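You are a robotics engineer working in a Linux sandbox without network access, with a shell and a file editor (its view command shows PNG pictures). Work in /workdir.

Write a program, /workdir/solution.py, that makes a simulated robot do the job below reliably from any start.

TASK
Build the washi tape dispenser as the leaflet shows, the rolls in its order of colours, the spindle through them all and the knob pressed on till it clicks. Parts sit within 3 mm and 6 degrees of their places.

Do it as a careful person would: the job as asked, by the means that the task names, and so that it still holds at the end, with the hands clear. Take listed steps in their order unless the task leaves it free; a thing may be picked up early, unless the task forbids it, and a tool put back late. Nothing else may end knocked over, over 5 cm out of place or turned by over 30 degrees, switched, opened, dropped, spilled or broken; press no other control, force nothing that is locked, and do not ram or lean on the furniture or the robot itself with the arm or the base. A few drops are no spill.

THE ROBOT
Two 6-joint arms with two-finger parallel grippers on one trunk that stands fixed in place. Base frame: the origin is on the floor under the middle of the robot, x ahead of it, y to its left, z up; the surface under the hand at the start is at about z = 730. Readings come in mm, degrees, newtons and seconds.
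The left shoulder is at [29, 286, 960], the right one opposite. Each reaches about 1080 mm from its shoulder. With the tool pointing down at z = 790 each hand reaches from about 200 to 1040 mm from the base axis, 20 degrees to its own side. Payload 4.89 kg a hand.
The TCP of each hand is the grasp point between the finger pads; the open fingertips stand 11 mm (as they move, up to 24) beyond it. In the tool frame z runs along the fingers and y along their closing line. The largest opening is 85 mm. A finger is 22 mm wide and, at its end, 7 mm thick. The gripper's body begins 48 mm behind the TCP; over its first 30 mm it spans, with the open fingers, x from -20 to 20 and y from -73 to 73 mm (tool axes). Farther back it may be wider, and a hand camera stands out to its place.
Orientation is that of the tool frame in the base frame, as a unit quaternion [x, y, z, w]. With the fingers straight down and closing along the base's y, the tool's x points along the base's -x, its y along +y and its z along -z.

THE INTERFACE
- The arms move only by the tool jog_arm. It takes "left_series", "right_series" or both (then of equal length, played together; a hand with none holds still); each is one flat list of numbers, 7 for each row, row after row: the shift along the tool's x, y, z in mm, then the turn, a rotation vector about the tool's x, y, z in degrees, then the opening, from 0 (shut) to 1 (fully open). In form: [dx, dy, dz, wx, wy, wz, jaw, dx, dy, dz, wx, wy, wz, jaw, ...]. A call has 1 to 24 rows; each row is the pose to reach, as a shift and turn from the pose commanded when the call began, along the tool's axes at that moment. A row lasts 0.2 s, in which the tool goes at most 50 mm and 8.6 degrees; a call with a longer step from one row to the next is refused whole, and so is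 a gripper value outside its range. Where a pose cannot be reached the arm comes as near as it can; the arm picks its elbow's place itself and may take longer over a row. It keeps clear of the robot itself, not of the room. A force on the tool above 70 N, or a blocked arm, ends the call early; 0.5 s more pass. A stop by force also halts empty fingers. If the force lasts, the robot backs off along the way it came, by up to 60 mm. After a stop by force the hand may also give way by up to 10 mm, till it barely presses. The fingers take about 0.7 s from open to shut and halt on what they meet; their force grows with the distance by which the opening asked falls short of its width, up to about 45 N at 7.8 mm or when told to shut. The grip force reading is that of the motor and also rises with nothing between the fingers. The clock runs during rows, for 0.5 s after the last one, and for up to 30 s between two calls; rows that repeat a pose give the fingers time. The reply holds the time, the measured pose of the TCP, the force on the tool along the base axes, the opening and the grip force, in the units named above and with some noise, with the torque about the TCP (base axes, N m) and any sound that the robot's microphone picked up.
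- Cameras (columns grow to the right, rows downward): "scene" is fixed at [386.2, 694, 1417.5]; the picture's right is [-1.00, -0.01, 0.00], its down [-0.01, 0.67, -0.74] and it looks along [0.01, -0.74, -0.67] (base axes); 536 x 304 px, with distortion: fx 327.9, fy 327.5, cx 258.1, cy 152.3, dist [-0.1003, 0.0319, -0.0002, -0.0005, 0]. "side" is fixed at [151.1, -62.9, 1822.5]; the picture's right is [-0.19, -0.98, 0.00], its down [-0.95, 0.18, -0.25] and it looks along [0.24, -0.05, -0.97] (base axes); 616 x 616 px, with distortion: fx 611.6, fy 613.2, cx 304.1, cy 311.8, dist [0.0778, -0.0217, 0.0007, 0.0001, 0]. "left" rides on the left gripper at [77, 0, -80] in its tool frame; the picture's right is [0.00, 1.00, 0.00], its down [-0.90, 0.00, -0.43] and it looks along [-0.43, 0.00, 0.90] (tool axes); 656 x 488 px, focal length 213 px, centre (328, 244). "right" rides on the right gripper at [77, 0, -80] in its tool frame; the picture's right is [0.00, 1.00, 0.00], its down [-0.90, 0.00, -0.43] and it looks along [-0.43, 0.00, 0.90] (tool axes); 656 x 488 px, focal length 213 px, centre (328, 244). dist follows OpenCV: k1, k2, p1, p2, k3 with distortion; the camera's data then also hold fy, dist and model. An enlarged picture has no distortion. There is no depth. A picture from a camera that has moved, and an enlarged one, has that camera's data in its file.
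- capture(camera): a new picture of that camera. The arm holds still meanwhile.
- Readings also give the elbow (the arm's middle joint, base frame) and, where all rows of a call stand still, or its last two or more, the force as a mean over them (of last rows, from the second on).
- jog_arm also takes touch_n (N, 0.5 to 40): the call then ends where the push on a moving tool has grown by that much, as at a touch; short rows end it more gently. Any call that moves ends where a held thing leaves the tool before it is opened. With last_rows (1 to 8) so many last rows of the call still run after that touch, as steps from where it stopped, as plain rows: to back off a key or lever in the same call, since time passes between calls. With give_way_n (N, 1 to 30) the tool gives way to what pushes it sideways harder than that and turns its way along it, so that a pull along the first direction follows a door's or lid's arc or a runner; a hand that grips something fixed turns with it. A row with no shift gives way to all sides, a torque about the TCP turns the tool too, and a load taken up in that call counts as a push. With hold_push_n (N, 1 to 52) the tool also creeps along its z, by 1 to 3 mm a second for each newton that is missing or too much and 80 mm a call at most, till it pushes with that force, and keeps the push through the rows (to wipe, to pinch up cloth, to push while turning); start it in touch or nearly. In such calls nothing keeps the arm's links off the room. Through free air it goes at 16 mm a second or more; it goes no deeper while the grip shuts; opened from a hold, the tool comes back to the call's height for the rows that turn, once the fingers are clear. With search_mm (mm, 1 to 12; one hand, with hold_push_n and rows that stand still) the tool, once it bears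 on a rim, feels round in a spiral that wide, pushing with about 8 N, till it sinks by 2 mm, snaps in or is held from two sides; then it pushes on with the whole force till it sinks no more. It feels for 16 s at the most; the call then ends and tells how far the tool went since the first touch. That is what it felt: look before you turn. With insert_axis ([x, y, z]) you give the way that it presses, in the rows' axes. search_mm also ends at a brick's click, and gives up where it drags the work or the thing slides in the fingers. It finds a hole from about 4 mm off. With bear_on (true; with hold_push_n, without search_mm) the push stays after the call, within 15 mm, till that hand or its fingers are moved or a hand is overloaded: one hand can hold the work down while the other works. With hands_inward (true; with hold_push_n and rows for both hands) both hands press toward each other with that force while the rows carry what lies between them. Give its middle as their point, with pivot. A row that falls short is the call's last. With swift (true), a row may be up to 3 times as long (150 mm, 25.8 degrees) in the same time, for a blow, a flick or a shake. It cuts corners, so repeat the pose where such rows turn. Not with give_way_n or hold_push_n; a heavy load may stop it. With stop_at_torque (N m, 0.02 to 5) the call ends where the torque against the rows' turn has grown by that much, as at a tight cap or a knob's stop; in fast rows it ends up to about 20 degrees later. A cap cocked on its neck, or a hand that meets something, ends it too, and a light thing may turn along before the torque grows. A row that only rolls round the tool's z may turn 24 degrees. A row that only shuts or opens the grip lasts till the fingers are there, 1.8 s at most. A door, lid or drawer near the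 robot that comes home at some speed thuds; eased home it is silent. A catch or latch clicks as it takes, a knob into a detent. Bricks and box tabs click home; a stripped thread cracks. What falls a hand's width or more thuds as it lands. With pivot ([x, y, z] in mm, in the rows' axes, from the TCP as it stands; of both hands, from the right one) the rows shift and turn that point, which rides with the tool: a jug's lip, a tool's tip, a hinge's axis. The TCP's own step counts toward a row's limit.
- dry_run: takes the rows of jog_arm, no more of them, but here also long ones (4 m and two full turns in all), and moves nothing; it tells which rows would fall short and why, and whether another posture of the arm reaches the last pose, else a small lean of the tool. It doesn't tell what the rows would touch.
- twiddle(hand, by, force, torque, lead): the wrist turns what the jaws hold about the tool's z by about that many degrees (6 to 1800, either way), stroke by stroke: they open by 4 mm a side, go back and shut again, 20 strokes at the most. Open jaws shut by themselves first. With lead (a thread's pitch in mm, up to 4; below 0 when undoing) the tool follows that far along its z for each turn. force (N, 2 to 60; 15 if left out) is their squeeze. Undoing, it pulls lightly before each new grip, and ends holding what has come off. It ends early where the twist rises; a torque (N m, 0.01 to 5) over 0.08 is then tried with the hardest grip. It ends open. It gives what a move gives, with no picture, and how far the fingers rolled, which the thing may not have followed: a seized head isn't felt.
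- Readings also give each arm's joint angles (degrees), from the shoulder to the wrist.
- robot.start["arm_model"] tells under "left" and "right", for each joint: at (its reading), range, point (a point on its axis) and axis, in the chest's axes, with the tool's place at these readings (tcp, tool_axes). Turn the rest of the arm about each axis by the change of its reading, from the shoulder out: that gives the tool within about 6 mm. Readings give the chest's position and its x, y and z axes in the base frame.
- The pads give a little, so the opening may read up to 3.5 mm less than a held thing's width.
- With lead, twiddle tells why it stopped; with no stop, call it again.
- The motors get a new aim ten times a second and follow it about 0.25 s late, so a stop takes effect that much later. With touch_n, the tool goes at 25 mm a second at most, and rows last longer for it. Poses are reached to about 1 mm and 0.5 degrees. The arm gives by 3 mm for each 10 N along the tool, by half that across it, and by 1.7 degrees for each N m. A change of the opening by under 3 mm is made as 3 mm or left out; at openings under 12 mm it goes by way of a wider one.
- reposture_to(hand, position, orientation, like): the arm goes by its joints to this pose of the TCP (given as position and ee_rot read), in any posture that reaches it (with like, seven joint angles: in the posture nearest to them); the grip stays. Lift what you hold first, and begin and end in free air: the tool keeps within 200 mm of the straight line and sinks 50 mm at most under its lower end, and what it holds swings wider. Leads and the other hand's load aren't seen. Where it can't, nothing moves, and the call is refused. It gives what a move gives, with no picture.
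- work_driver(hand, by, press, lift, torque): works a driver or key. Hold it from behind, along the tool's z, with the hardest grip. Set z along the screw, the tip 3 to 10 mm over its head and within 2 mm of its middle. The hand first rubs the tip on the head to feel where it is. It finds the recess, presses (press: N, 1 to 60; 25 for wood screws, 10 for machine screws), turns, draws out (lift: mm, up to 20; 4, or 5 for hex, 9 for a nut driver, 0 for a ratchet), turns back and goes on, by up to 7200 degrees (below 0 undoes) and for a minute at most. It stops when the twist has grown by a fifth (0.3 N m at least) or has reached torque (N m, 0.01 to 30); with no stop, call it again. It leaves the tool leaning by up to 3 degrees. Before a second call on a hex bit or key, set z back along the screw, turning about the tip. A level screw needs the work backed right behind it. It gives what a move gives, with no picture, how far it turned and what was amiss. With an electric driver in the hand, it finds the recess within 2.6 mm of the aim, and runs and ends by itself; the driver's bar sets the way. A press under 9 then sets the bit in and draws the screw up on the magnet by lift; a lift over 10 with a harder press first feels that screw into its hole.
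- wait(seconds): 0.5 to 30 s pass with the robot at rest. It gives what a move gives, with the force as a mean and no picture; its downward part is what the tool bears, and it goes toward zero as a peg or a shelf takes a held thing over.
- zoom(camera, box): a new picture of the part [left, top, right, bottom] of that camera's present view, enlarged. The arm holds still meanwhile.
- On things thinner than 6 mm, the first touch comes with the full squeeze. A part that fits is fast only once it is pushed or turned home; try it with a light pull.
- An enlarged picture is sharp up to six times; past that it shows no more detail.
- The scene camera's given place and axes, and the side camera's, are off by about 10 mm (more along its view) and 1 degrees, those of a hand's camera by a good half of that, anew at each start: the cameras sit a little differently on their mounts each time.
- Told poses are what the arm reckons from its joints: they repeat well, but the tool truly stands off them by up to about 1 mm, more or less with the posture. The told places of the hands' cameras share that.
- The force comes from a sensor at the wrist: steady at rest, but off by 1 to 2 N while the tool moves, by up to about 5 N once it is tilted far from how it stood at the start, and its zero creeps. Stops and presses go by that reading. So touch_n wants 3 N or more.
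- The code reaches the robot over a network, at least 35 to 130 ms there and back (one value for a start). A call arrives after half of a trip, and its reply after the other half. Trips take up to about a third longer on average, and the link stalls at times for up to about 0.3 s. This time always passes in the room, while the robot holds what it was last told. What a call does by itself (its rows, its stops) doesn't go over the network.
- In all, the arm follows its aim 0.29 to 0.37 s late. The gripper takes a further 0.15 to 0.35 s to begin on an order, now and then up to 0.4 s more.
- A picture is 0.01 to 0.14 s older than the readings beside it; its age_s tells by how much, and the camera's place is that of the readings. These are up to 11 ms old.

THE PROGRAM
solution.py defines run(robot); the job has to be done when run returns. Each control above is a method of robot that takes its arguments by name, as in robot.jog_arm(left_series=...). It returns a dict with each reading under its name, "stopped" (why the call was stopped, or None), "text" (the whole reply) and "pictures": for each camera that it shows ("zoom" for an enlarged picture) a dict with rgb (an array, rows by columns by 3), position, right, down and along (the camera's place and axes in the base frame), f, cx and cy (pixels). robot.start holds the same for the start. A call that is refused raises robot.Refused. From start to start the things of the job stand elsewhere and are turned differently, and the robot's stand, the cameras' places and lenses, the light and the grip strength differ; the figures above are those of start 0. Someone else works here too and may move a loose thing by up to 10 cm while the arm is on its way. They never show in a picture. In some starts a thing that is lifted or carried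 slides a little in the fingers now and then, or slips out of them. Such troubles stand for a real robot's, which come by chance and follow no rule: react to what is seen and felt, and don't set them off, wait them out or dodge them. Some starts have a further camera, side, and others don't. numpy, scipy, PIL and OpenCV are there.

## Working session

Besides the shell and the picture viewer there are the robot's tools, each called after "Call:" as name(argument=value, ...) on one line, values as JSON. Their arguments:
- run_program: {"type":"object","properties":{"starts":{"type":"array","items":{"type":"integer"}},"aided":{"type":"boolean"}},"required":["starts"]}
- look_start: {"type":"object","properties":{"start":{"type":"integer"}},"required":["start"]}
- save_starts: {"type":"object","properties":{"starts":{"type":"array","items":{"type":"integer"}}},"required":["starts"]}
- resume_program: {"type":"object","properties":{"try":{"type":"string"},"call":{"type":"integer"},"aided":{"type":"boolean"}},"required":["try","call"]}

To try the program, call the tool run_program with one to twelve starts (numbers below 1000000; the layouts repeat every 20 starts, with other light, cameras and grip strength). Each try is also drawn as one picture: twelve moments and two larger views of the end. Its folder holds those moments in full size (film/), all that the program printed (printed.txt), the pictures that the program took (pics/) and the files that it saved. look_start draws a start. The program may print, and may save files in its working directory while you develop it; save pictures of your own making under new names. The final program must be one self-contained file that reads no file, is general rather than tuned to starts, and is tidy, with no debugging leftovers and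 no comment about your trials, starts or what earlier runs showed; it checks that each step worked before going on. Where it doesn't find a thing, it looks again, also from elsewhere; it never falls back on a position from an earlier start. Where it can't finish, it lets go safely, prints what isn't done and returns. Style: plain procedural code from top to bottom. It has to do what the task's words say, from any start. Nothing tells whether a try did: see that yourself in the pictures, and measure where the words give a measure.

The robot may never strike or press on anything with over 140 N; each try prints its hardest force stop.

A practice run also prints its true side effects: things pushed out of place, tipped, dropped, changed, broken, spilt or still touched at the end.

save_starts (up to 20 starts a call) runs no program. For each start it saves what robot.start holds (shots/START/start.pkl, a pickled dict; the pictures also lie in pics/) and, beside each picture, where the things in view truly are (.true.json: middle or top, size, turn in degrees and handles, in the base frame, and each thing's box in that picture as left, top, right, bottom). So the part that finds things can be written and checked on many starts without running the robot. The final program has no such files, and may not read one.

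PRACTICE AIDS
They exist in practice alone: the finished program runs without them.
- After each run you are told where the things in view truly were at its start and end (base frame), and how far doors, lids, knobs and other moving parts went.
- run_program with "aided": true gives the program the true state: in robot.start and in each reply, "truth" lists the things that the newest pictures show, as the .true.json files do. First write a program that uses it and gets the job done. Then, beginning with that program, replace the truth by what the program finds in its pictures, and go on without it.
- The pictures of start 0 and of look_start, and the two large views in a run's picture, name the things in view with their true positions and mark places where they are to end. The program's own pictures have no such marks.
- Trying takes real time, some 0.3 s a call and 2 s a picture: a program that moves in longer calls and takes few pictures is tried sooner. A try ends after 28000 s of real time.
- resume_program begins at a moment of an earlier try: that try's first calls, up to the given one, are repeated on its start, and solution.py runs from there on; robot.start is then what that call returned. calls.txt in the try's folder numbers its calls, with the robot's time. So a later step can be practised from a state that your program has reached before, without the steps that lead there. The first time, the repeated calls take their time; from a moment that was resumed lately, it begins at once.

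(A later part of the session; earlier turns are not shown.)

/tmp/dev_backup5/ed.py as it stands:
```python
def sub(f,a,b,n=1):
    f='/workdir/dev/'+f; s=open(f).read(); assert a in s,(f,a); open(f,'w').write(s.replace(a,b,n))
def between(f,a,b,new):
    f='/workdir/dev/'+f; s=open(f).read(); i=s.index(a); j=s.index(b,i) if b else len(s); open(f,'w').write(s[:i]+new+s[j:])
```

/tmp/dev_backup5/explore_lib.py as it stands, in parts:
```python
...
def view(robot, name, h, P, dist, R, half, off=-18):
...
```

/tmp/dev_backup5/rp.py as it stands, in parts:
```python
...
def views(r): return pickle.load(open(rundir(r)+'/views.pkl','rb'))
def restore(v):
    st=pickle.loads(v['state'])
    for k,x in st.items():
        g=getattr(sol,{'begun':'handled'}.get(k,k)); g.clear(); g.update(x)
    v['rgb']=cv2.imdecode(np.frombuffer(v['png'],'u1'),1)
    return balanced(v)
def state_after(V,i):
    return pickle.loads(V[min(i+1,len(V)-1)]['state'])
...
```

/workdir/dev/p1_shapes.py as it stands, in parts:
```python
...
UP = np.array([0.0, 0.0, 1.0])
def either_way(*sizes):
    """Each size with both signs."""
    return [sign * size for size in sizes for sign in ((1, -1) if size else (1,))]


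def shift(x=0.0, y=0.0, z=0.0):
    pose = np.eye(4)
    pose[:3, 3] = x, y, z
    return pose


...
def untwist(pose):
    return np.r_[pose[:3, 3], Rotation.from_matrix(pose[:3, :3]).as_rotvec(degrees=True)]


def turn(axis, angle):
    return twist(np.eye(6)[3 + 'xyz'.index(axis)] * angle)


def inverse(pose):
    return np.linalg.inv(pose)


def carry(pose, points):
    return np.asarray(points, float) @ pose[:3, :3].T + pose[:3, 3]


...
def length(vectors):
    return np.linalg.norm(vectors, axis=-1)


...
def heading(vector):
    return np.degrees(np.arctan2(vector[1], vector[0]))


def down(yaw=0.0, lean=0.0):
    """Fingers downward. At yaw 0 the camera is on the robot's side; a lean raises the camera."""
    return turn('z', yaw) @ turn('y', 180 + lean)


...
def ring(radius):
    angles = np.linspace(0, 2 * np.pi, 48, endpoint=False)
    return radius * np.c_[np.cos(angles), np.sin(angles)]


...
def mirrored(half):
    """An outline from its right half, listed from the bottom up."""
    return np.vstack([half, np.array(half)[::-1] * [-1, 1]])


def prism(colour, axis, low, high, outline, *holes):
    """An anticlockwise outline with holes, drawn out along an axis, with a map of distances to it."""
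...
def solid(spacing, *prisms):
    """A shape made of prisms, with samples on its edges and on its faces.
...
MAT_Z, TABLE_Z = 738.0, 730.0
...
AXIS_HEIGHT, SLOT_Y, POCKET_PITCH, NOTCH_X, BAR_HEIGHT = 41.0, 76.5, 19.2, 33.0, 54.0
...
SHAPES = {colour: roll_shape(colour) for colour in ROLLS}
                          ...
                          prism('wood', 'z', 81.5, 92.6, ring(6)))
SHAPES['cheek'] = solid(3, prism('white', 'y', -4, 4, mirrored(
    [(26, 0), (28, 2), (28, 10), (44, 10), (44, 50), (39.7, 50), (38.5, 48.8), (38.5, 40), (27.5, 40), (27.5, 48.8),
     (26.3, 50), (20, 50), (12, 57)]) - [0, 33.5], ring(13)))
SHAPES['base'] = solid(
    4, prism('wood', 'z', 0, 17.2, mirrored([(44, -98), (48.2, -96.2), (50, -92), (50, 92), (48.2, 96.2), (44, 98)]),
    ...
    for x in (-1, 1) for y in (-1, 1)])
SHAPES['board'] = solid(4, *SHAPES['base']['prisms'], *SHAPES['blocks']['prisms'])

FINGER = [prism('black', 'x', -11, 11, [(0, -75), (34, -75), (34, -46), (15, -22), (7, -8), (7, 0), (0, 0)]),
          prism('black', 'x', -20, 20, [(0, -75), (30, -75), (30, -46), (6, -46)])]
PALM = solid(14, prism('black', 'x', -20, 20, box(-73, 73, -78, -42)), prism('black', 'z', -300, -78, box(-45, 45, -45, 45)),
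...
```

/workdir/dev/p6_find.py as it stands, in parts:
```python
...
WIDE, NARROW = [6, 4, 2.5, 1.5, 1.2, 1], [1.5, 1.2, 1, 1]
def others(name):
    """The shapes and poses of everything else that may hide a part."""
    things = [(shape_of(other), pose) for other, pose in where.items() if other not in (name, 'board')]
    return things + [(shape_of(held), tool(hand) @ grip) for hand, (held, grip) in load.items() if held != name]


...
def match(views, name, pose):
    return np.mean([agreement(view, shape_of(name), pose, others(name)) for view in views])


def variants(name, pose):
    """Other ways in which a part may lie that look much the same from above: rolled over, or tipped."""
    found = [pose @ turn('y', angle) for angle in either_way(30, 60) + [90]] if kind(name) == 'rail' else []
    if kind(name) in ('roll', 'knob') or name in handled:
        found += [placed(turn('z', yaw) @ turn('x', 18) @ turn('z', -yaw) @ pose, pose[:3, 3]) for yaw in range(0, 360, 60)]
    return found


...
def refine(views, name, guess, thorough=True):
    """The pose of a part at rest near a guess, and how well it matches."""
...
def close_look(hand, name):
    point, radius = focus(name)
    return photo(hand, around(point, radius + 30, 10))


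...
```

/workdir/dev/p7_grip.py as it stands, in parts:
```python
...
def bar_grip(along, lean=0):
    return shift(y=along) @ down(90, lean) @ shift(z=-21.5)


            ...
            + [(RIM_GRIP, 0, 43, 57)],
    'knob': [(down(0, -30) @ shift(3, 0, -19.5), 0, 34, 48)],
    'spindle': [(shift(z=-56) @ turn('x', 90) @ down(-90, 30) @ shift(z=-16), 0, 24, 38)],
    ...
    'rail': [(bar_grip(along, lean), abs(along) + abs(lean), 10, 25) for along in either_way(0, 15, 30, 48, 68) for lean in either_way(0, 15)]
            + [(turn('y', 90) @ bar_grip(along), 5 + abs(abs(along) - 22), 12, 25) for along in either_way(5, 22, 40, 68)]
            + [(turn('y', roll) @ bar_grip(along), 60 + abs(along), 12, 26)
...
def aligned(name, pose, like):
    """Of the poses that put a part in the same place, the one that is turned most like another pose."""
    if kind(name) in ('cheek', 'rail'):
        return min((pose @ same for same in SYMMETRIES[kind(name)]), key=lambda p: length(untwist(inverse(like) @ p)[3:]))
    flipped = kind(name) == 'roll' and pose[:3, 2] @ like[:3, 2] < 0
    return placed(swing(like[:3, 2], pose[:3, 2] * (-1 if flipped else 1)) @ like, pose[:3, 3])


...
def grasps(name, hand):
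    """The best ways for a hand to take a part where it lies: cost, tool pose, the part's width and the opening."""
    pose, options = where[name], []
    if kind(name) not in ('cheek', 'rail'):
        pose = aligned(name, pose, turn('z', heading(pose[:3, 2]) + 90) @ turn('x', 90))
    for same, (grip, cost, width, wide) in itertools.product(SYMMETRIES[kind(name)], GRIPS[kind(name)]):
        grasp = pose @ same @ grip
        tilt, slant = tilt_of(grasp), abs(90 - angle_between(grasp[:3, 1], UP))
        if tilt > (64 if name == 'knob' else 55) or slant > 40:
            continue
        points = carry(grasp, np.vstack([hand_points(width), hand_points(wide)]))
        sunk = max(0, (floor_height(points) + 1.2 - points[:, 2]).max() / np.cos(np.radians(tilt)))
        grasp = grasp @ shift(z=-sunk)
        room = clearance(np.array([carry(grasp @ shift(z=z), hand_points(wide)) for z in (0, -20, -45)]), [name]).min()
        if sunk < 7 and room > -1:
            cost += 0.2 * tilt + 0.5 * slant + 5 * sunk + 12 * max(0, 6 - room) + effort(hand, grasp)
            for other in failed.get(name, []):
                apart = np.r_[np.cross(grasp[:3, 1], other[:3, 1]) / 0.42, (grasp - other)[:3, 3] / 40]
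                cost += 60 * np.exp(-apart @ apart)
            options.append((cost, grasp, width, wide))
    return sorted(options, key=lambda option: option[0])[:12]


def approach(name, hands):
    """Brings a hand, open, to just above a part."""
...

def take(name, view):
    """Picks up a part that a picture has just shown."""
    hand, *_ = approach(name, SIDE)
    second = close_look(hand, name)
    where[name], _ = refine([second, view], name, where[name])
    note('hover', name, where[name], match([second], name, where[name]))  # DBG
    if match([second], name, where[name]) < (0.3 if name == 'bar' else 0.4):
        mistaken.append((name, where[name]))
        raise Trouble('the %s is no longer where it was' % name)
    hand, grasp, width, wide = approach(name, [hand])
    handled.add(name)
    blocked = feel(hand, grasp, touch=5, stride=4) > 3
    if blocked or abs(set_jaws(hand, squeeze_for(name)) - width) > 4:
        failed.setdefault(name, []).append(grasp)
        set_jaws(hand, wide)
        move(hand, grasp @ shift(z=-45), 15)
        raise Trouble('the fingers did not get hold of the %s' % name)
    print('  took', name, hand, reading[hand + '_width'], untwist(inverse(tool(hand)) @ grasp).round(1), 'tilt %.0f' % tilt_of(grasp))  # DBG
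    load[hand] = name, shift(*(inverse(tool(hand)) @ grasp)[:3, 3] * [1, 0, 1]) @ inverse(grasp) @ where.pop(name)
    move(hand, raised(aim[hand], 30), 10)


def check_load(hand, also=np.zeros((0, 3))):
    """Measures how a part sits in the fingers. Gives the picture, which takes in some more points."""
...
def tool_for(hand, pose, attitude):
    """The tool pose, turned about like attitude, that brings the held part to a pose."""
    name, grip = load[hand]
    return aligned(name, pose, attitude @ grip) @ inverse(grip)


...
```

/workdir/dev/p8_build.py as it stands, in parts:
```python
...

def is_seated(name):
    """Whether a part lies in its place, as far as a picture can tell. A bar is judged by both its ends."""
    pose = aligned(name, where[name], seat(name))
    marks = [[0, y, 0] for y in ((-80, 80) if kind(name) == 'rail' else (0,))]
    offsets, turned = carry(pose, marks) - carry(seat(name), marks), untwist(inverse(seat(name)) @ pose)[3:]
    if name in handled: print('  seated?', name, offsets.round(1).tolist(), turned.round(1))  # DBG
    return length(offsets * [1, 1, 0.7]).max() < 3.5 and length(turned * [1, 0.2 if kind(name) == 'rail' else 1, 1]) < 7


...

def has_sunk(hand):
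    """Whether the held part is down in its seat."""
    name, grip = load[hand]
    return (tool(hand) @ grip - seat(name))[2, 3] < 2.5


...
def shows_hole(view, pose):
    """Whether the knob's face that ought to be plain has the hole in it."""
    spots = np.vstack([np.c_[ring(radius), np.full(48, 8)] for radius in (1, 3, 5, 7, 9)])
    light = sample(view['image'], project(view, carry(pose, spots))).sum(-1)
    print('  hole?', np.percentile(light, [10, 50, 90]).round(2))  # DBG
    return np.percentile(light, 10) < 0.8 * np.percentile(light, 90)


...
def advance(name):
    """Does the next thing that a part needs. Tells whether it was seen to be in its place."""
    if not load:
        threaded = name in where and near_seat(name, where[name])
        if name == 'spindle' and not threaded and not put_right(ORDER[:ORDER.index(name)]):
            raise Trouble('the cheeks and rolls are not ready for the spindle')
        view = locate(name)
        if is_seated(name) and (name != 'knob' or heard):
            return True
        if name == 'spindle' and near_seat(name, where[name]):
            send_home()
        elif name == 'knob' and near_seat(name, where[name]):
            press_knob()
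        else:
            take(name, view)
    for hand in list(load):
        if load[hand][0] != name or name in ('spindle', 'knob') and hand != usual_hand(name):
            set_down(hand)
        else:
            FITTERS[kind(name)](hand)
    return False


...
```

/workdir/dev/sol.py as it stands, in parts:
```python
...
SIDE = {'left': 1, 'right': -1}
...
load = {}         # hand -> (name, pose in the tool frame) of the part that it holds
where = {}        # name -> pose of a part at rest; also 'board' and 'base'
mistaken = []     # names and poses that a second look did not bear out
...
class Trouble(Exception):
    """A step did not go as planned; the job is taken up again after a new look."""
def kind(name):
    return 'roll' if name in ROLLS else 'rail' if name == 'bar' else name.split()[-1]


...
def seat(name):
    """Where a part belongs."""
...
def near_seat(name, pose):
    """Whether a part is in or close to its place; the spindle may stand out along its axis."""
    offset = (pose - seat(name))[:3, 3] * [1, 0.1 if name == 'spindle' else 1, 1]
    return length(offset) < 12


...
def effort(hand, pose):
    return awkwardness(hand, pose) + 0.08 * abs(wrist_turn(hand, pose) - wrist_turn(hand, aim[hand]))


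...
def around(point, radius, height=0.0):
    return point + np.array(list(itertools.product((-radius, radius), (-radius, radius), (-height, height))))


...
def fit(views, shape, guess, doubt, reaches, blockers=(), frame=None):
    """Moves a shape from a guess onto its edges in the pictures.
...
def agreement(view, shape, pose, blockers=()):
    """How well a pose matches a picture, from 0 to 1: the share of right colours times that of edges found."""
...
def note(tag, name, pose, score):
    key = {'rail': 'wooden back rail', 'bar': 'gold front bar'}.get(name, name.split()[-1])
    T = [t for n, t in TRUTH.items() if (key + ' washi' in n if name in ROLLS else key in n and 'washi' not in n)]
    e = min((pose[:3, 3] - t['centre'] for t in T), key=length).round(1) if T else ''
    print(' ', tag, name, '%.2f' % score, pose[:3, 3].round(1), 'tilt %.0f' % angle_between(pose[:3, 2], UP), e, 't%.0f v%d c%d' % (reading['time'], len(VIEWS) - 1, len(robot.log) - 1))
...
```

View /tmp/a.png

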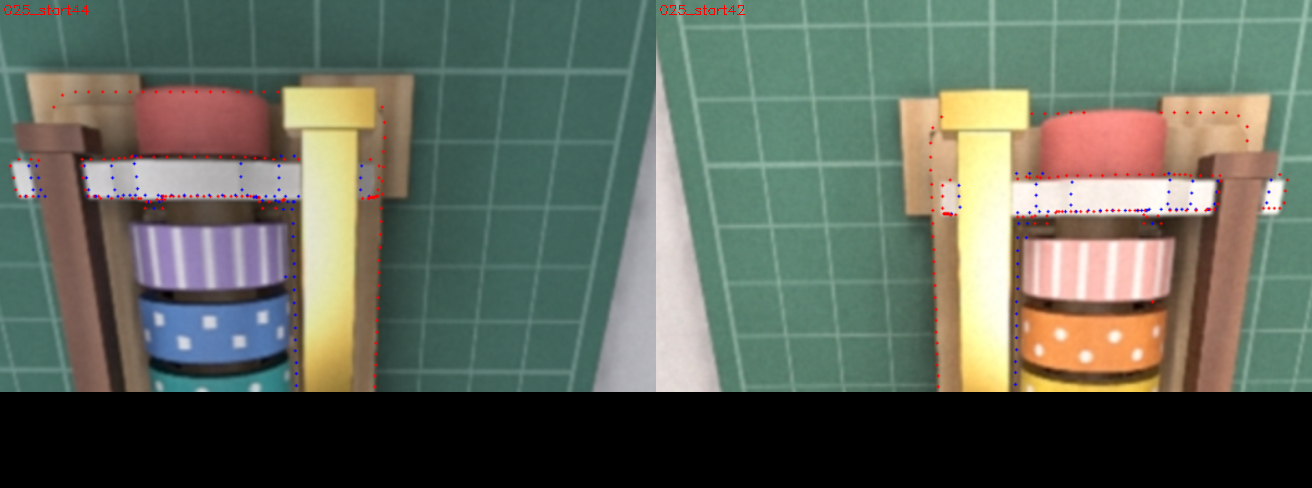

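```bash
cd /workdir; cp -r dev /tmp/dev_025; cat > /tmp/x.py <<'E'
from ed import *
between('p1_shapes.py',"SHAPES['cheek'] = solid(","SHAPES['base'] = solid(",'''CHEEK = mirrored([(26, 0), (28, 2), (28, 10), (44, 10), (44, 50), (39.7, 50), (38.5, 48.8), (38.5, 40), (27.5, 40),
                  (27.5, 48.8), (26.3, 50), (20, 50), (12, 57)]) - [0, 33.5]
SHAPES['cheek'] = solid(3, prism('white', 'y', -4, 4, CHEEK, ring(13)))
''')
sub('p1_shapes.py',"SHAPES['board'] = solid(4, *SHAPES['base']['prisms'], *SHAPES['blocks']['prisms'])\n","""SHAPES['board'] = solid(4, *SHAPES['base']['prisms'], *SHAPES['blocks']['prisms'])
SHAPES['frame'] = solid(3, *SHAPES['base']['prisms'],
                        *[prism('white', 'y', y - 4, y + 4, CHEEK + [0, AXIS_HEIGHT]) for y in (-SLOT_Y, SLOT_Y)])
""")
between('p8_build.py','def is_seated(','def has_sunk(','''def is_seated(name, view):
    """Whether a part lies in its place, as far as a picture can tell. A bar is judged by both its ends.

    Nothing can lie below its seat, so what seems to is taken to be nearer along the line of sight.
    """
    pose = aligned(name, where[name], seat(name))
    marks = [[0, y, 0] for y in ((-80, 80) if kind(name) == 'rail' else (0,))]
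    offsets, sight = carry(pose, marks) - carry(seat(name), marks), view['pose'][:3, 3] - pose[:3, 3]
    offsets -= np.minimum(offsets[:, 2:], 0) * sight / sight[2]
    turned = 0 if kind(name) == 'rail' else length(untwist(inverse(seat(name)) @ pose)[3:])
    if name in handled: print('  seated?', name, offsets.round(1).tolist(), round(turned, 1))  # DBG
    return near_seat(name, pose) and length(offsets * [1, 1, 0.7]).max() < 3.5 and turned < 7


def measure_base(view, with_cheeks):
    """Corrects the place of the base, which has some play on the board. The bars have to go by the cheeks on it."""
    shape = SHAPES['frame' if with_cheeks else 'base']
    blockers = [thing for thing in others('base') if not (with_cheeks and thing[0] is SHAPES['cheek'])]
    level = shift(*where['base'][:2, 3], MAT_Z) @ turn('z', heading(where['base'][:3, 0]))
    fits = [fit([view], shape, level, [1.5, 1.5, 1, 0.15, 0.15, 0.7], reaches, blockers) for reaches in (NARROW, WIDE[2:])]
    where['base'] = max(fits, key=lambda pose: agreement(view, shape, pose, blockers))
    print('  base', untwist(inverse(where['board']) @ where['base']).round(1), '%.2f' % agreement(view, shape, where['base'], blockers))  # DBG


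def aim_at_seat(hand, attitude):
    """Measures the held part and the base in one picture. Gives the tool pose that seats the part."""
    name, _ = load[hand]
    measure_base(check_load(hand, around(seat(name)[:3, 3] - 20 * UP, 55)), kind(name) == 'rail')
    return tool_for(hand, seat(name), attitude)


''')
sub('p8_build.py',"< 0.8 * np.percentile(light, 90)","< 0.52 * np.percentile(light, 90)")
sub('p8_build.py',"""        if is_seated(name) and (name != 'knob' or heard):""","""        if is_seated(name, view) and (name != 'knob' or heard):""")
sub('p8_build.py',"""        else:
            take(name, view)
""","""        else:
            hand = hover(name, view)
            if is_seated(name, view) and name != 'knob':
                return True
            take(hand, name)
""")
between('p7_grip.py','def take(','    hand, grasp, width, wide = approach(name, [hand])','''def hover(name, view):
    """Brings a hand over a part that a picture has just shown, and measures it again from both sides."""
    hand, *_ = approach(name, SIDE)
    second = close_look(hand, name)
    where[name], _ = refine([second, view], name, where[name])
    note('hover', name, where[name], match([second], name, where[name]))  # DBG
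    if match([second], name, where[name]) < (0.3 if name == 'bar' else 0.4):
        mistaken.append((name, where[name]))
        raise Trouble('the %s is no longer where it was' % name)
    return hand


def take(hand, name):
    """Picks up a part, and makes sure by the opening that the fingers have it."""
''')
sub('p7_grip.py',"""    'knob': [(down(0, -30) @ shift(3, 0, -19.5), 0, 34, 48)],""","""    'knob': [(down(0, lean) @ shift(3, 0, -19.5), cost, 34, 48) for lean, cost in ((-30, 0), (-39, 150))],""")
sub('p7_grip.py',"""            + [(turn('y', 90) @ bar_grip(along), 5""","""            + [(bar_grip(along) @ shift(z=-1.5), 40 + abs(along), 10, 15) for along in either_way(0, 30)]
            + [(turn('y', 90) @ bar_grip(along), 5""")
sub('p7_grip.py',"""        if tilt > (64 if name == 'knob' else 55) or slant > 40:
""","""        may_jam = kind(name) == 'rail' and pose[2, 3] > MAT_Z + 35
        if tilt > (64 if name == 'knob' else 55) or slant > (10 if may_jam else 40):
""")
sub('p7_grip.py',"""        if sunk < 7 and room > -1:
            cost += 0.2 * tilt + 0.5 * slant + 5 * sunk + 12 * max(0, 6 - room) + effort(hand, grasp)
""","""        if sunk < 9 and room > -4:
            cost += 0.2 * tilt + 0.5 * slant + 5 * sunk + 12 * max(0, 6 - room) + effort(hand, grasp)
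            cost += 400 * (sunk > 7 or room < -1)
""")
sub('p6_find.py',"""    found = [pose @ turn('y', angle) for angle in either_way(30, 60) + [90]] if kind(name) == 'rail' else []
""","""    found = []
    if kind(name) == 'rail' and not near_seat(name, pose):
        found += [pose @ turn('y', angle) for angle in either_way(30, 60) + [90]]
""")
E
cd dev; PYTHONPATH=. python3 /tmp/x.py && cd .. && python3 dev/build.py; cat > /tmp/t.py <<'E'
import sys,time,re,glob,io,contextlib; sys.path.insert(0,'/workdir/dev')
from rp import *
for d in sorted(glob.glob('/workdir/runs/025*')+glob.glob('/workdir/runs/021*')):
    V=views(d); out=[]
    for i,v in enumerate(V):
        if v['tag']!='check_load<aim_at_seat': continue
        st=pickle.loads(v['state']); h=v['hand']
        if kind(st['load'][h][0])!='rail' or len(out)>2: continue
        v=restore(v); st2=state_after(V,i); old=inverse(where['board'])@st2['where']['base']
        if h in st2['load']: sol.load[h]=st2['load'][h]
        with contextlib.redirect_stdout(io.StringIO()) as f: measure_base(v,True)
        new=inverse(where['board'])@where['base']
        out.append('%s %s>%s %s'%(sol.load[h][0],untwist(old)[[0,1,5]].round(1),untwist(new)[[0,1,2,5]].round(1),f.getvalue().split()[-1]))
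    print(d[-11:],' | '.join(out))
E
python3 /tmp/t.py
```

```text
1660 lines
/021_start1 rail [0.4 0.3 0.1]>[ 0.3 -0.   0.6  0.1] 0.76 | bar [-0.   0.6  0.2]>[0.1 0.6 0.2 0.3] 0.71
021_start10 rail [ 0.1  0.2 -0.1]>[ 0.1 -0.5  0.3 -0.1] 0.56 | bar [ 0.   0.5 -0.2]>[ 0.1 -0.3  0.3 -0.2] 0.58
021_start11 rail [0.  1.3 0. ]>[ 0.1 -0.4  0.6  0.1] 0.78 | bar [-0.   1.1  0. ]>[ 0.  -0.3  0.1 -0. ] 0.60
021_start13 rail [-0.2 -0.4 -0.1]>[-0.2 -0.1  0.2  0. ] 0.63 | bar [-0.5 -0.9 -0. ]>[-0.5 -0.2  0.1  0.1] 0.69
/021_start2 rail [-0.1 -0.6  0.1]>[-0.   0.8  0.6 -0. ] 0.63
/021_start3 rail [ 0.2  1.3 -0. ]>[ 0.3  0.4  0.3 -0. ] 0.74 | bar [-0.1  1.  -0.1]>[-0.1  0.1  0.2 -0.1] 0.69
/021_start4 rail [-0.3 -1.3  0.1]>[-0.3  0.1  0.2  0. ] 0.70 | bar [-0.6 -2.   0.1]>[-0.6  0.2 -0.   0. ] 0.73 | bar [-0.6 -2.4  0.1]>[-0.6 -0.1  0.1  0.1] 0.67
/021_start9 rail [-0.7  0.8  0. ]>[-0.7  1.1  0.4 -0. ] 0.67 | bar [-0.4  1.2 -0.1]>[-0.4  0.3  0.  -0.1] 0.76
025_start40 rail [-0.6  0.4  0.1]>[-0.6 -0.   0.2  0.1] 0.78 | bar [0.2 0.3 0.3]>[0.3 0.6 0.1 0.3] 0.63
025_start41 rail [-0.3  1.  -0. ]>[-0.3  0.6  0.6 -0.1] 0.77 | bar [-0.5  0.4 -0. ]>[-0.4  0.4  0.2  0. ] 0.66
025_start42 rail [-0.4  0.6 -0.1]>[-0.4  0.4  0.6 -0.1] 0.64 | bar [-0.5  1.7 -0.2]>[-0.5 -0.7  0.2 -0.3] 0.58 | bar [-0.6  2.5 -0.3]>[-0.6 -0.3  0.  -0.3] 0.63
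025_start43 
025_start44 rail [-0.5 -2.3  0.1]>[-0.5  0.2  0.5  0. ] 0.69 | rail [-0.8 -2.7  0.1]>[-0.7 -0.3  0.6  0. ] 0.63 | bar [-1.  -3.   0.1]>[-0.9 -0.5  0.2  0.2] 0.73
025_start45 rail [ 0.4  0.  -0. ]>[ 0.4 -0.3  0.2 -0.1] 0.86 | bar [ 0.9  0.5 -0.1]>[ 1.   0.3  0.1 -0.2] 0.61
025_start46 rail [0.5 0.  0.2]>[ 0.5 -0.4  0.3  0.1] 0.87 | rail [-0.7 -0.1  0. ]>[-0.7  0.2  0.5  0. ] 0.40 | rail [-0.6 -0.3 -0. ]>[-0.7 -1.9  0.5 -0. ] 0.56
025_start47 rail [ 0.5 -0.3 -0. ]>[0.5 0.5 0.5 0. ] 0.65 | rail [ 0.7  0.4 -0.1]>[ 0.7  0.2  0.6 -0. ] 0.66 | bar [-0.2  1.  -0.1]>[-0.1  0.6  0.2 -0.3] 0.53
025_start48 rail [ 0.2  0.6 -0.1]>[ 0.2 -0.4  0.4 -0.2] 0.73 | bar [-0.2  0.6 -0.2]>[-0.1 -0.4  0.1 -0.1] 0.57
025_start53 
025_start56 rail [0.6 0.2 0.1]>[0.6 0.3 0.3 0.1] 0.63 | bar [-0.2  0.2  0. ]>[-0.1 -0.9  0.1  0. ] 0.74
025_start58 rail [-0.1 -0.3  0.2]>[-0.1 -0.3  0.1  0.2] 0.75 | rail [-0.5  0.2  0.1]>[-0.5 -0.2 -0.1  0.1] 0.17 | rail [-0.6  0.1  0. ]>[-0.5  0.  -0.1  0. ] 0.19
```

```bash
cd /workdir; ls runs | tail; wc -l solution.py dev/p*.py
```

```text
025_start42
025_start43
025_start44
025_start45
025_start46
025_start47
025_start48
025_start53
025_start56
025_start58
  1745 solution.py
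   232 dev/p1_shapes.py
   289 dev/p2_motion.py
   110 dev/p3_camera.py
   143 dev/p4_fit.py
   127 dev/p5_board.py
   212 dev/p6_find.py
   238 dev/p7_grip.py
   328 dev/p8_build.py
  3424 total
```

```bash
cd /workdir; cat dev/p7_grip.py
```

```text
# ---------------------------------------------------------------- taking and holding

SPINS = [turn('z', angle) for angle in range(0, 360, 15)]
SYMMETRIES = {'roll': SPINS + [spin @ turn('x', 180) for spin in SPINS], 'knob': SPINS, 'spindle': SPINS,
              'cheek': [np.eye(4), turn('z', 180)], 'rail': [turn(axis, angle) for axis, angle in zip('xxyz', (0, 180, 180, 180))]}
RIM_GRIP = turn('x', -90) @ down(-90) @ shift(-2, 0, -13.5)
TOP_GRIP = shift(z=28.5) @ down()


def bar_grip(along, lean=0):
    return shift(y=along) @ down(90, lean) @ shift(z=-21.5)


GRIPS = {  # the tool's pose in the part's frame, a cost, the part's width between the fingers, and the opening to come with
    'roll': [(down(0, lean) @ shift(z=-16.5), 20 + abs(lean) + 60 * (lean > 30), 43, 57) for lean in either_way(0, 15, 28) + [45]]
            + [(RIM_GRIP, 0, 43, 57)],
    'knob': [(down(0, lean) @ shift(3, 0, -19.5), cost, 34, 48) for lean, cost in ((-30, 0), (-39, 150))],
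    'spindle': [(shift(z=-56) @ turn('x', 90) @ down(-90, 30) @ shift(z=-16), 0, 24, 38)],
    'cheek': [(TOP_GRIP, 0, 8, 22)] + [(shift(z=z) @ turn('x', 90) @ down(yaw) @ shift(z=-17), cost, width, wide)
                                       for z, cost, width, wide in ((-36, 30, 56, 68), (19, 60, 55, 59.5)) for yaw in (90, -90)],
    'rail': [(bar_grip(along, lean), abs(along) + abs(lean), 10, 25) for along in either_way(0, 15, 30, 48, 68) for lean in either_way(0, 15)]
            + [(bar_grip(along) @ shift(z=-1.5), 40 + abs(along), 10, 15) for along in either_way(0, 30)]
            + [(turn('y', 90) @ bar_grip(along), 5 + abs(abs(along) - 22), 12, 25) for along in either_way(5, 22, 40, 68)]
            + [(turn('y', roll) @ bar_grip(along), 60 + abs(along), 12, 26)
               for roll in either_way(18, 36, 54, 72) for along in either_way(0, 35, 65)]}
PASSES = {  # a part's turn when the right hand offers it, the ways to take it, its width, and the opening to come with
    'roll': (turn('x', 60), [RIM_GRIP], 42, 60),
    'cheek': (turn('x', -30), [TOP_GRIP, turn('z', 180) @ TOP_GRIP], 8, 24),
    'rail': (turn('x', -30) @ turn('z', 90),
             [turn('z', yaw) @ bar_grip(along) for yaw in (0, 180) for along in either_way(10, 28, 45)], 10, 26)}

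SLIDES = [(0, z, angle) for z in (0, 5, 10, 15) for angle in either_way(0, 15, 35)] + [(6, 0, 0), (-6, 0, 0), (0, -5, 0)]


def aligned(name, pose, like):
    """Of the poses that put a part in the same place, the one that is turned most like another pose."""
    if kind(name) in ('cheek', 'rail'):
        return min((pose @ same for same in SYMMETRIES[kind(name)]), key=lambda p: length(untwist(inverse(like) @ p)[3:]))
    flipped = kind(name) == 'roll' and pose[:3, 2] @ like[:3, 2] < 0
    return placed(swing(like[:3, 2], pose[:3, 2] * (-1 if flipped else 1)) @ like, pose[:3, 3])


def squeeze_for(name):
    """The opening to ask for: the rolls are held lightly, all else firmly."""
    return 37.5 if kind(name) == 'roll' else 0


def grasps(name, hand):
    """The best ways for a hand to take a part where it lies: cost, tool pose, the part's width and the opening."""
    pose, options = where[name], []
    if kind(name) not in ('cheek', 'rail'):
        pose = aligned(name, pose, turn('z', heading(pose[:3, 2]) + 90) @ turn('x', 90))
    for same, (grip, cost, width, wide) in itertools.product(SYMMETRIES[kind(name)], GRIPS[kind(name)]):
        grasp = pose @ same @ grip
        tilt, slant = tilt_of(grasp), abs(90 - angle_between(grasp[:3, 1], UP))
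        may_jam = kind(name) == 'rail' and pose[2, 3] > MAT_Z + 35
        if tilt > (64 if name == 'knob' else 55) or slant > (10 if may_jam else 40):
            continue
        points = carry(grasp, np.vstack([hand_points(width), hand_points(wide)]))
        sunk = max(0, (floor_height(points) + 1.2 - points[:, 2]).max() / np.cos(np.radians(tilt)))
        grasp = grasp @ shift(z=-sunk)
        room = clearance(np.array([carry(grasp @ shift(z=z), hand_points(wide)) for z in (0, -20, -45)]), [name]).min()
        if sunk < 9 and room > -4:
            cost += 0.2 * tilt + 0.5 * slant + 5 * sunk + 12 * max(0, 6 - room) + effort(hand, grasp)
            cost += 400 * (sunk > 7 or room < -1)
            for other in failed.get(name, []):
                apart = np.r_[np.cross(grasp[:3, 1], other[:3, 1]) / 0.42, (grasp - other)[:3, 3] / 40]
                cost += 60 * np.exp(-apart @ apart)
            options.append((cost, grasp, width, wide))
    return sorted(options, key=lambda option: option[0])[:12]


def approach(name, hands):
    """Brings a hand, open, to just above a part."""
    handicap = 1000 if name in ('spindle', 'knob') else 60
    options = [(cost + handicap * (hand != usual_hand(name)), hand, *rest) for hand in hands for cost, *rest in grasps(name, hand)]
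    for _, hand, grasp, width, wide in sorted(options, key=lambda option: option[0]):
        make_room(hand)
        opening[hand] = wide
        if travel(hand, grasp @ shift(z=-45), then=[grasp]):
            return hand, grasp, width, wide
    raise Trouble('no hand can get at the %s' % name)


def hover(name, view):
    """Brings a hand over a part that a picture has just shown, and measures it again from both sides."""
    hand, *_ = approach(name, SIDE)
    second = close_look(hand, name)
    where[name], _ = refine([second, view], name, where[name])
    note('hover', name, where[name], match([second], name, where[name]))  # DBG
    if match([second], name, where[name]) < (0.3 if name == 'bar' else 0.4):
        mistaken.append((name, where[name]))
        raise Trouble('the %s is no longer where it was' % name)
    return hand


def take(hand, name):
    """Picks up a part, and makes sure by the opening that the fingers have it."""
    hand, grasp, width, wide = approach(name, [hand])
    handled.add(name)
    blocked = feel(hand, grasp, touch=5, stride=4) > 3
    if blocked or abs(set_jaws(hand, squeeze_for(name)) - width) > 4:
        failed.setdefault(name, []).append(grasp)
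        set_jaws(hand, wide)
        move(hand, grasp @ shift(z=-45), 15)
        raise Trouble('the fingers did not get hold of the %s' % name)
    print('  took', name, hand, reading[hand + '_width'], untwist(inverse(tool(hand)) @ grasp).round(1), 'tilt %.0f' % tilt_of(grasp))  # DBG
    load[hand] = name, shift(*(inverse(tool(hand)) @ grasp)[:3, 3] * [1, 0, 1]) @ inverse(grasp) @ where.pop(name)
    move(hand, raised(aim[hand], 30), 10)


def check_load(hand, also=np.zeros((0, 3))):
    """Measures how a part sits in the fingers. Gives the picture, which takes in some more points."""
    name, grip = load[hand]
    shape, blockers = shape_of(name), others(name)
    view = photo(hand, np.vstack([carry(tool(hand) @ grip, 1.4 * shape['edges'][::5, 0]), also]))

    def fitted(guess, reaches, weight):
        pose = fit([view], shape, guess, [4, 1, 4, 1, 6, 1], reaches, blockers, tool(hand))
        return weight * agreement(view, shape, pose, blockers), pose

    found = [fitted(tool(hand) @ grip, reaches, 1) for reaches in (NARROW, WIDE)]
    for x, z, angle in SLIDES:
        found.append(fitted(tool(hand) @ shift(x, 0, 18 + z) @ turn('y', angle) @ shift(z=-18) @ grip, WIDE, 0.93))
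    found.append(fitted(max(found, key=lambda item: item[0])[1], WIDE[1:], 0.95))
    best = max(found, key=lambda item: item[0])
    if best[0] < 0.3:
        raise Trouble('the %s cannot be made out in the fingers' % name)
    print('  held', name, '%.2f' % best[0], untwist(inverse(tool(hand)) @ aligned(name, best[1], tool(hand) @ grip) @ inverse(placed(grip, np.zeros(3))) @ shift(*-grip[:3, 3]))[3:].round(1), (inverse(tool(hand)) @ best[1])[:3, 3].round(1), grip[:3, 3].round(1))  # DBG
    load[hand] = name, inverse(tool(hand)) @ best[1]
    return view


def tool_for(hand, pose, attitude):
    """The tool pose, turned about like attitude, that brings the held part to a pose."""
    name, grip = load[hand]
    return aligned(name, pose, attitude @ grip) @ inverse(grip)


def release(hand, slack):
    """Opens the fingers a little, least where they may be in a cheek's notches, and notes where the part stays."""
    name, grip = load.pop(hand)
    where[name], width = tool(hand) @ grip, reading[hand + '_width']
    set_jaws(hand, width + (4.5 if width > 50 else slack))


def hand_solids(pose, width):
    """The shapes and poses of a hand's palm and fingers."""
    return [(PALM, pose)] + [(dict(prisms=FINGER, radius=85), pose @ finger) for finger in finger_poses(width)]


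def meetings(giver):
    """Where and how the held part can change hands, best first: the part's pose and the taker's grip."""
    taker, (name, _) = OTHER[giver], load[giver]
    offer, grips, _, wide = PASSES[kind(name)]
    attitude, options = turn('x', -60 * SIDE[giver]) @ down(), []
    offer = turn('z', 180 * (giver == 'left')) @ offer
    solids = hand_solids(tool_for(giver, offer, attitude), reading[giver + '_width'])
    grips = [grip for grip in grips if kind(name) == 'roll' or min(
        gap(shape['prisms'], carry(inverse(pose) @ offer @ grip, hand_points(wide))).min() for shape, pose in solids) > 5]
    for x, y, z in itertools.product((0, -60, 60, 120), (135, 170, 100), (85, 115, 145)):
        meeting = shift(*on_board(x, y * SIDE[giver], z)) @ offer
        giving = tool_for(giver, meeting, attitude)
        points = swept_points(giver, [giving])
        if clearance(points)[0] > 12 and points[..., 2].min() > MAT_Z + 25:
            cost = awkwardness(giver, giving) + 0.1 * abs(x) + 0.2 * abs(y - 135) + z
            options += [(cost + effort(taker, meeting @ grip) + abs(grip[1, 3]), meeting, grip) for grip in grips]
    for _, meeting, grip in sorted(options, key=lambda option: option[0]):
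        if clearance(carry(meeting @ grip, hand_points(wide + 4))[None])[0] > 12:
            yield meeting, grip


def hand_over(giver):
    """Passes a part that is held the wrong way to the other hand, which takes it at right angles to the first."""
    taker, (name, _) = OTHER[giver], load[giver]
    attitude, (*_, width, wide) = turn('x', -60 * SIDE[giver]) @ down(), PASSES[kind(name)]
    make_room(giver)
    for meeting, grip in itertools.islice(meetings(giver), 8):
        if travel(giver, tool_for(giver, meeting, attitude)):
            break
    else:
        raise Trouble('the hands have no place to meet')
    check_load(giver)
    move(giver, tool_for(giver, meeting, attitude))
    opening[taker] = wide
    go(taker, meeting @ grip @ shift(z=-50), then=[meeting @ grip])
    held, shape = tool(giver) @ load[giver][1], shape_of(name)
    view = photo(taker, carry(held, 1.7 * shape['edges'][::5, 0]))
    blockers = others(name) + hand_solids(tool(giver), reading[giver + '_width'])[1:]
    seen = fit([view], shape, held, [2, 2, 2, 3, 2, 2], WIDE[1:], blockers, np.eye(4))
    print('  meet', (seen - held)[:3, 3].round(1), untwist(inverse(seen) @ held)[3:].round(1))  # DBG
    taking = aligned(name, seen, meeting) @ grip
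    blocked = feel(taker, taking, touch=6, stride=5) > 3
    if blocked or abs(set_jaws(taker, squeeze_for(name)) - width) > 2.5:
        set_jaws(taker, wide)
        move(taker, taking @ shift(z=-60), 15)
        raise Trouble('the other hand did not get hold of the %s' % name)
    release(giver, 14)
    del where[name]
    load[taker] = name, inverse(tool(taker)) @ seen
    move(giver, aim[giver] @ shift(z=-55), 20)
    park(giver)
    return taker


def set_down(hand):
    """Puts the held part down on a free spot of the mat, where it can be taken again."""
    name, grip = load[hand]
    make_room(hand)
    rests = RESTS[kind(name)] + [(turn('y', 90), 8, None)] * (kind(name) == 'rail')
    options = [(tool_for(hand, rest, down(yaw)), height) for rest, height, _ in rests for yaw in range(0, 360, 90)]
    attitude, height = min(options, key=lambda option: tilt_of(option[0]) + option[1])
    outline, options = carry(grip, shape_of(name)['edges'][::15, 0]), []
    for x, y, yaw in itertools.product(range(-100, 141, 40), range(-340, 341, 40), range(0, 360, 45)):
        spot = on_board(x, y, height)
        put, opposite = (shift(*spot) @ turn('z', yaw + half) @ placed(attitude, np.zeros(3)) @ shift(*-grip[:3, 3])
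                         for half in (0, 180))
        again = opposite if name == 'knob' and height > 10 else shift(*spot + 20 * UP) @ down()
        cost = effort(hand, put) + 2 * awkwardness(usual_hand(name), again) + 0.2 * length(spot - aim[hand][:3, 3])
        if (floor_height(carry(put, outline)) == MAT_Z).all():
            options.append((cost + 0.5 * max(0, x - 40), put, again))
    options.sort(key=lambda option: option[0])
    free = (put for margin in (20, 6) for _, put, again in options
            if clearance(carry(put, outline)[None])[0] > margin and clearance(swept_points(hand, [put]))[0] > margin
            and clearance(carry(again, hand_points(57))[None])[0] > margin - 10)
    for put in itertools.islice(free, 30):
        if travel(hand, raised(put, 35), then=[put]):
            return lay_down(hand, raised(put, -6))
    raise Trouble('there is no free spot for the %s' % name)


def lay_down(hand, lowest):
    """Lowers the held part until it rests on something, and leaves it there."""
    feel(hand, lowest, stride=3)
    release(hand, 10)
    move(hand, aim[hand] @ shift(z=-45), 10)
```

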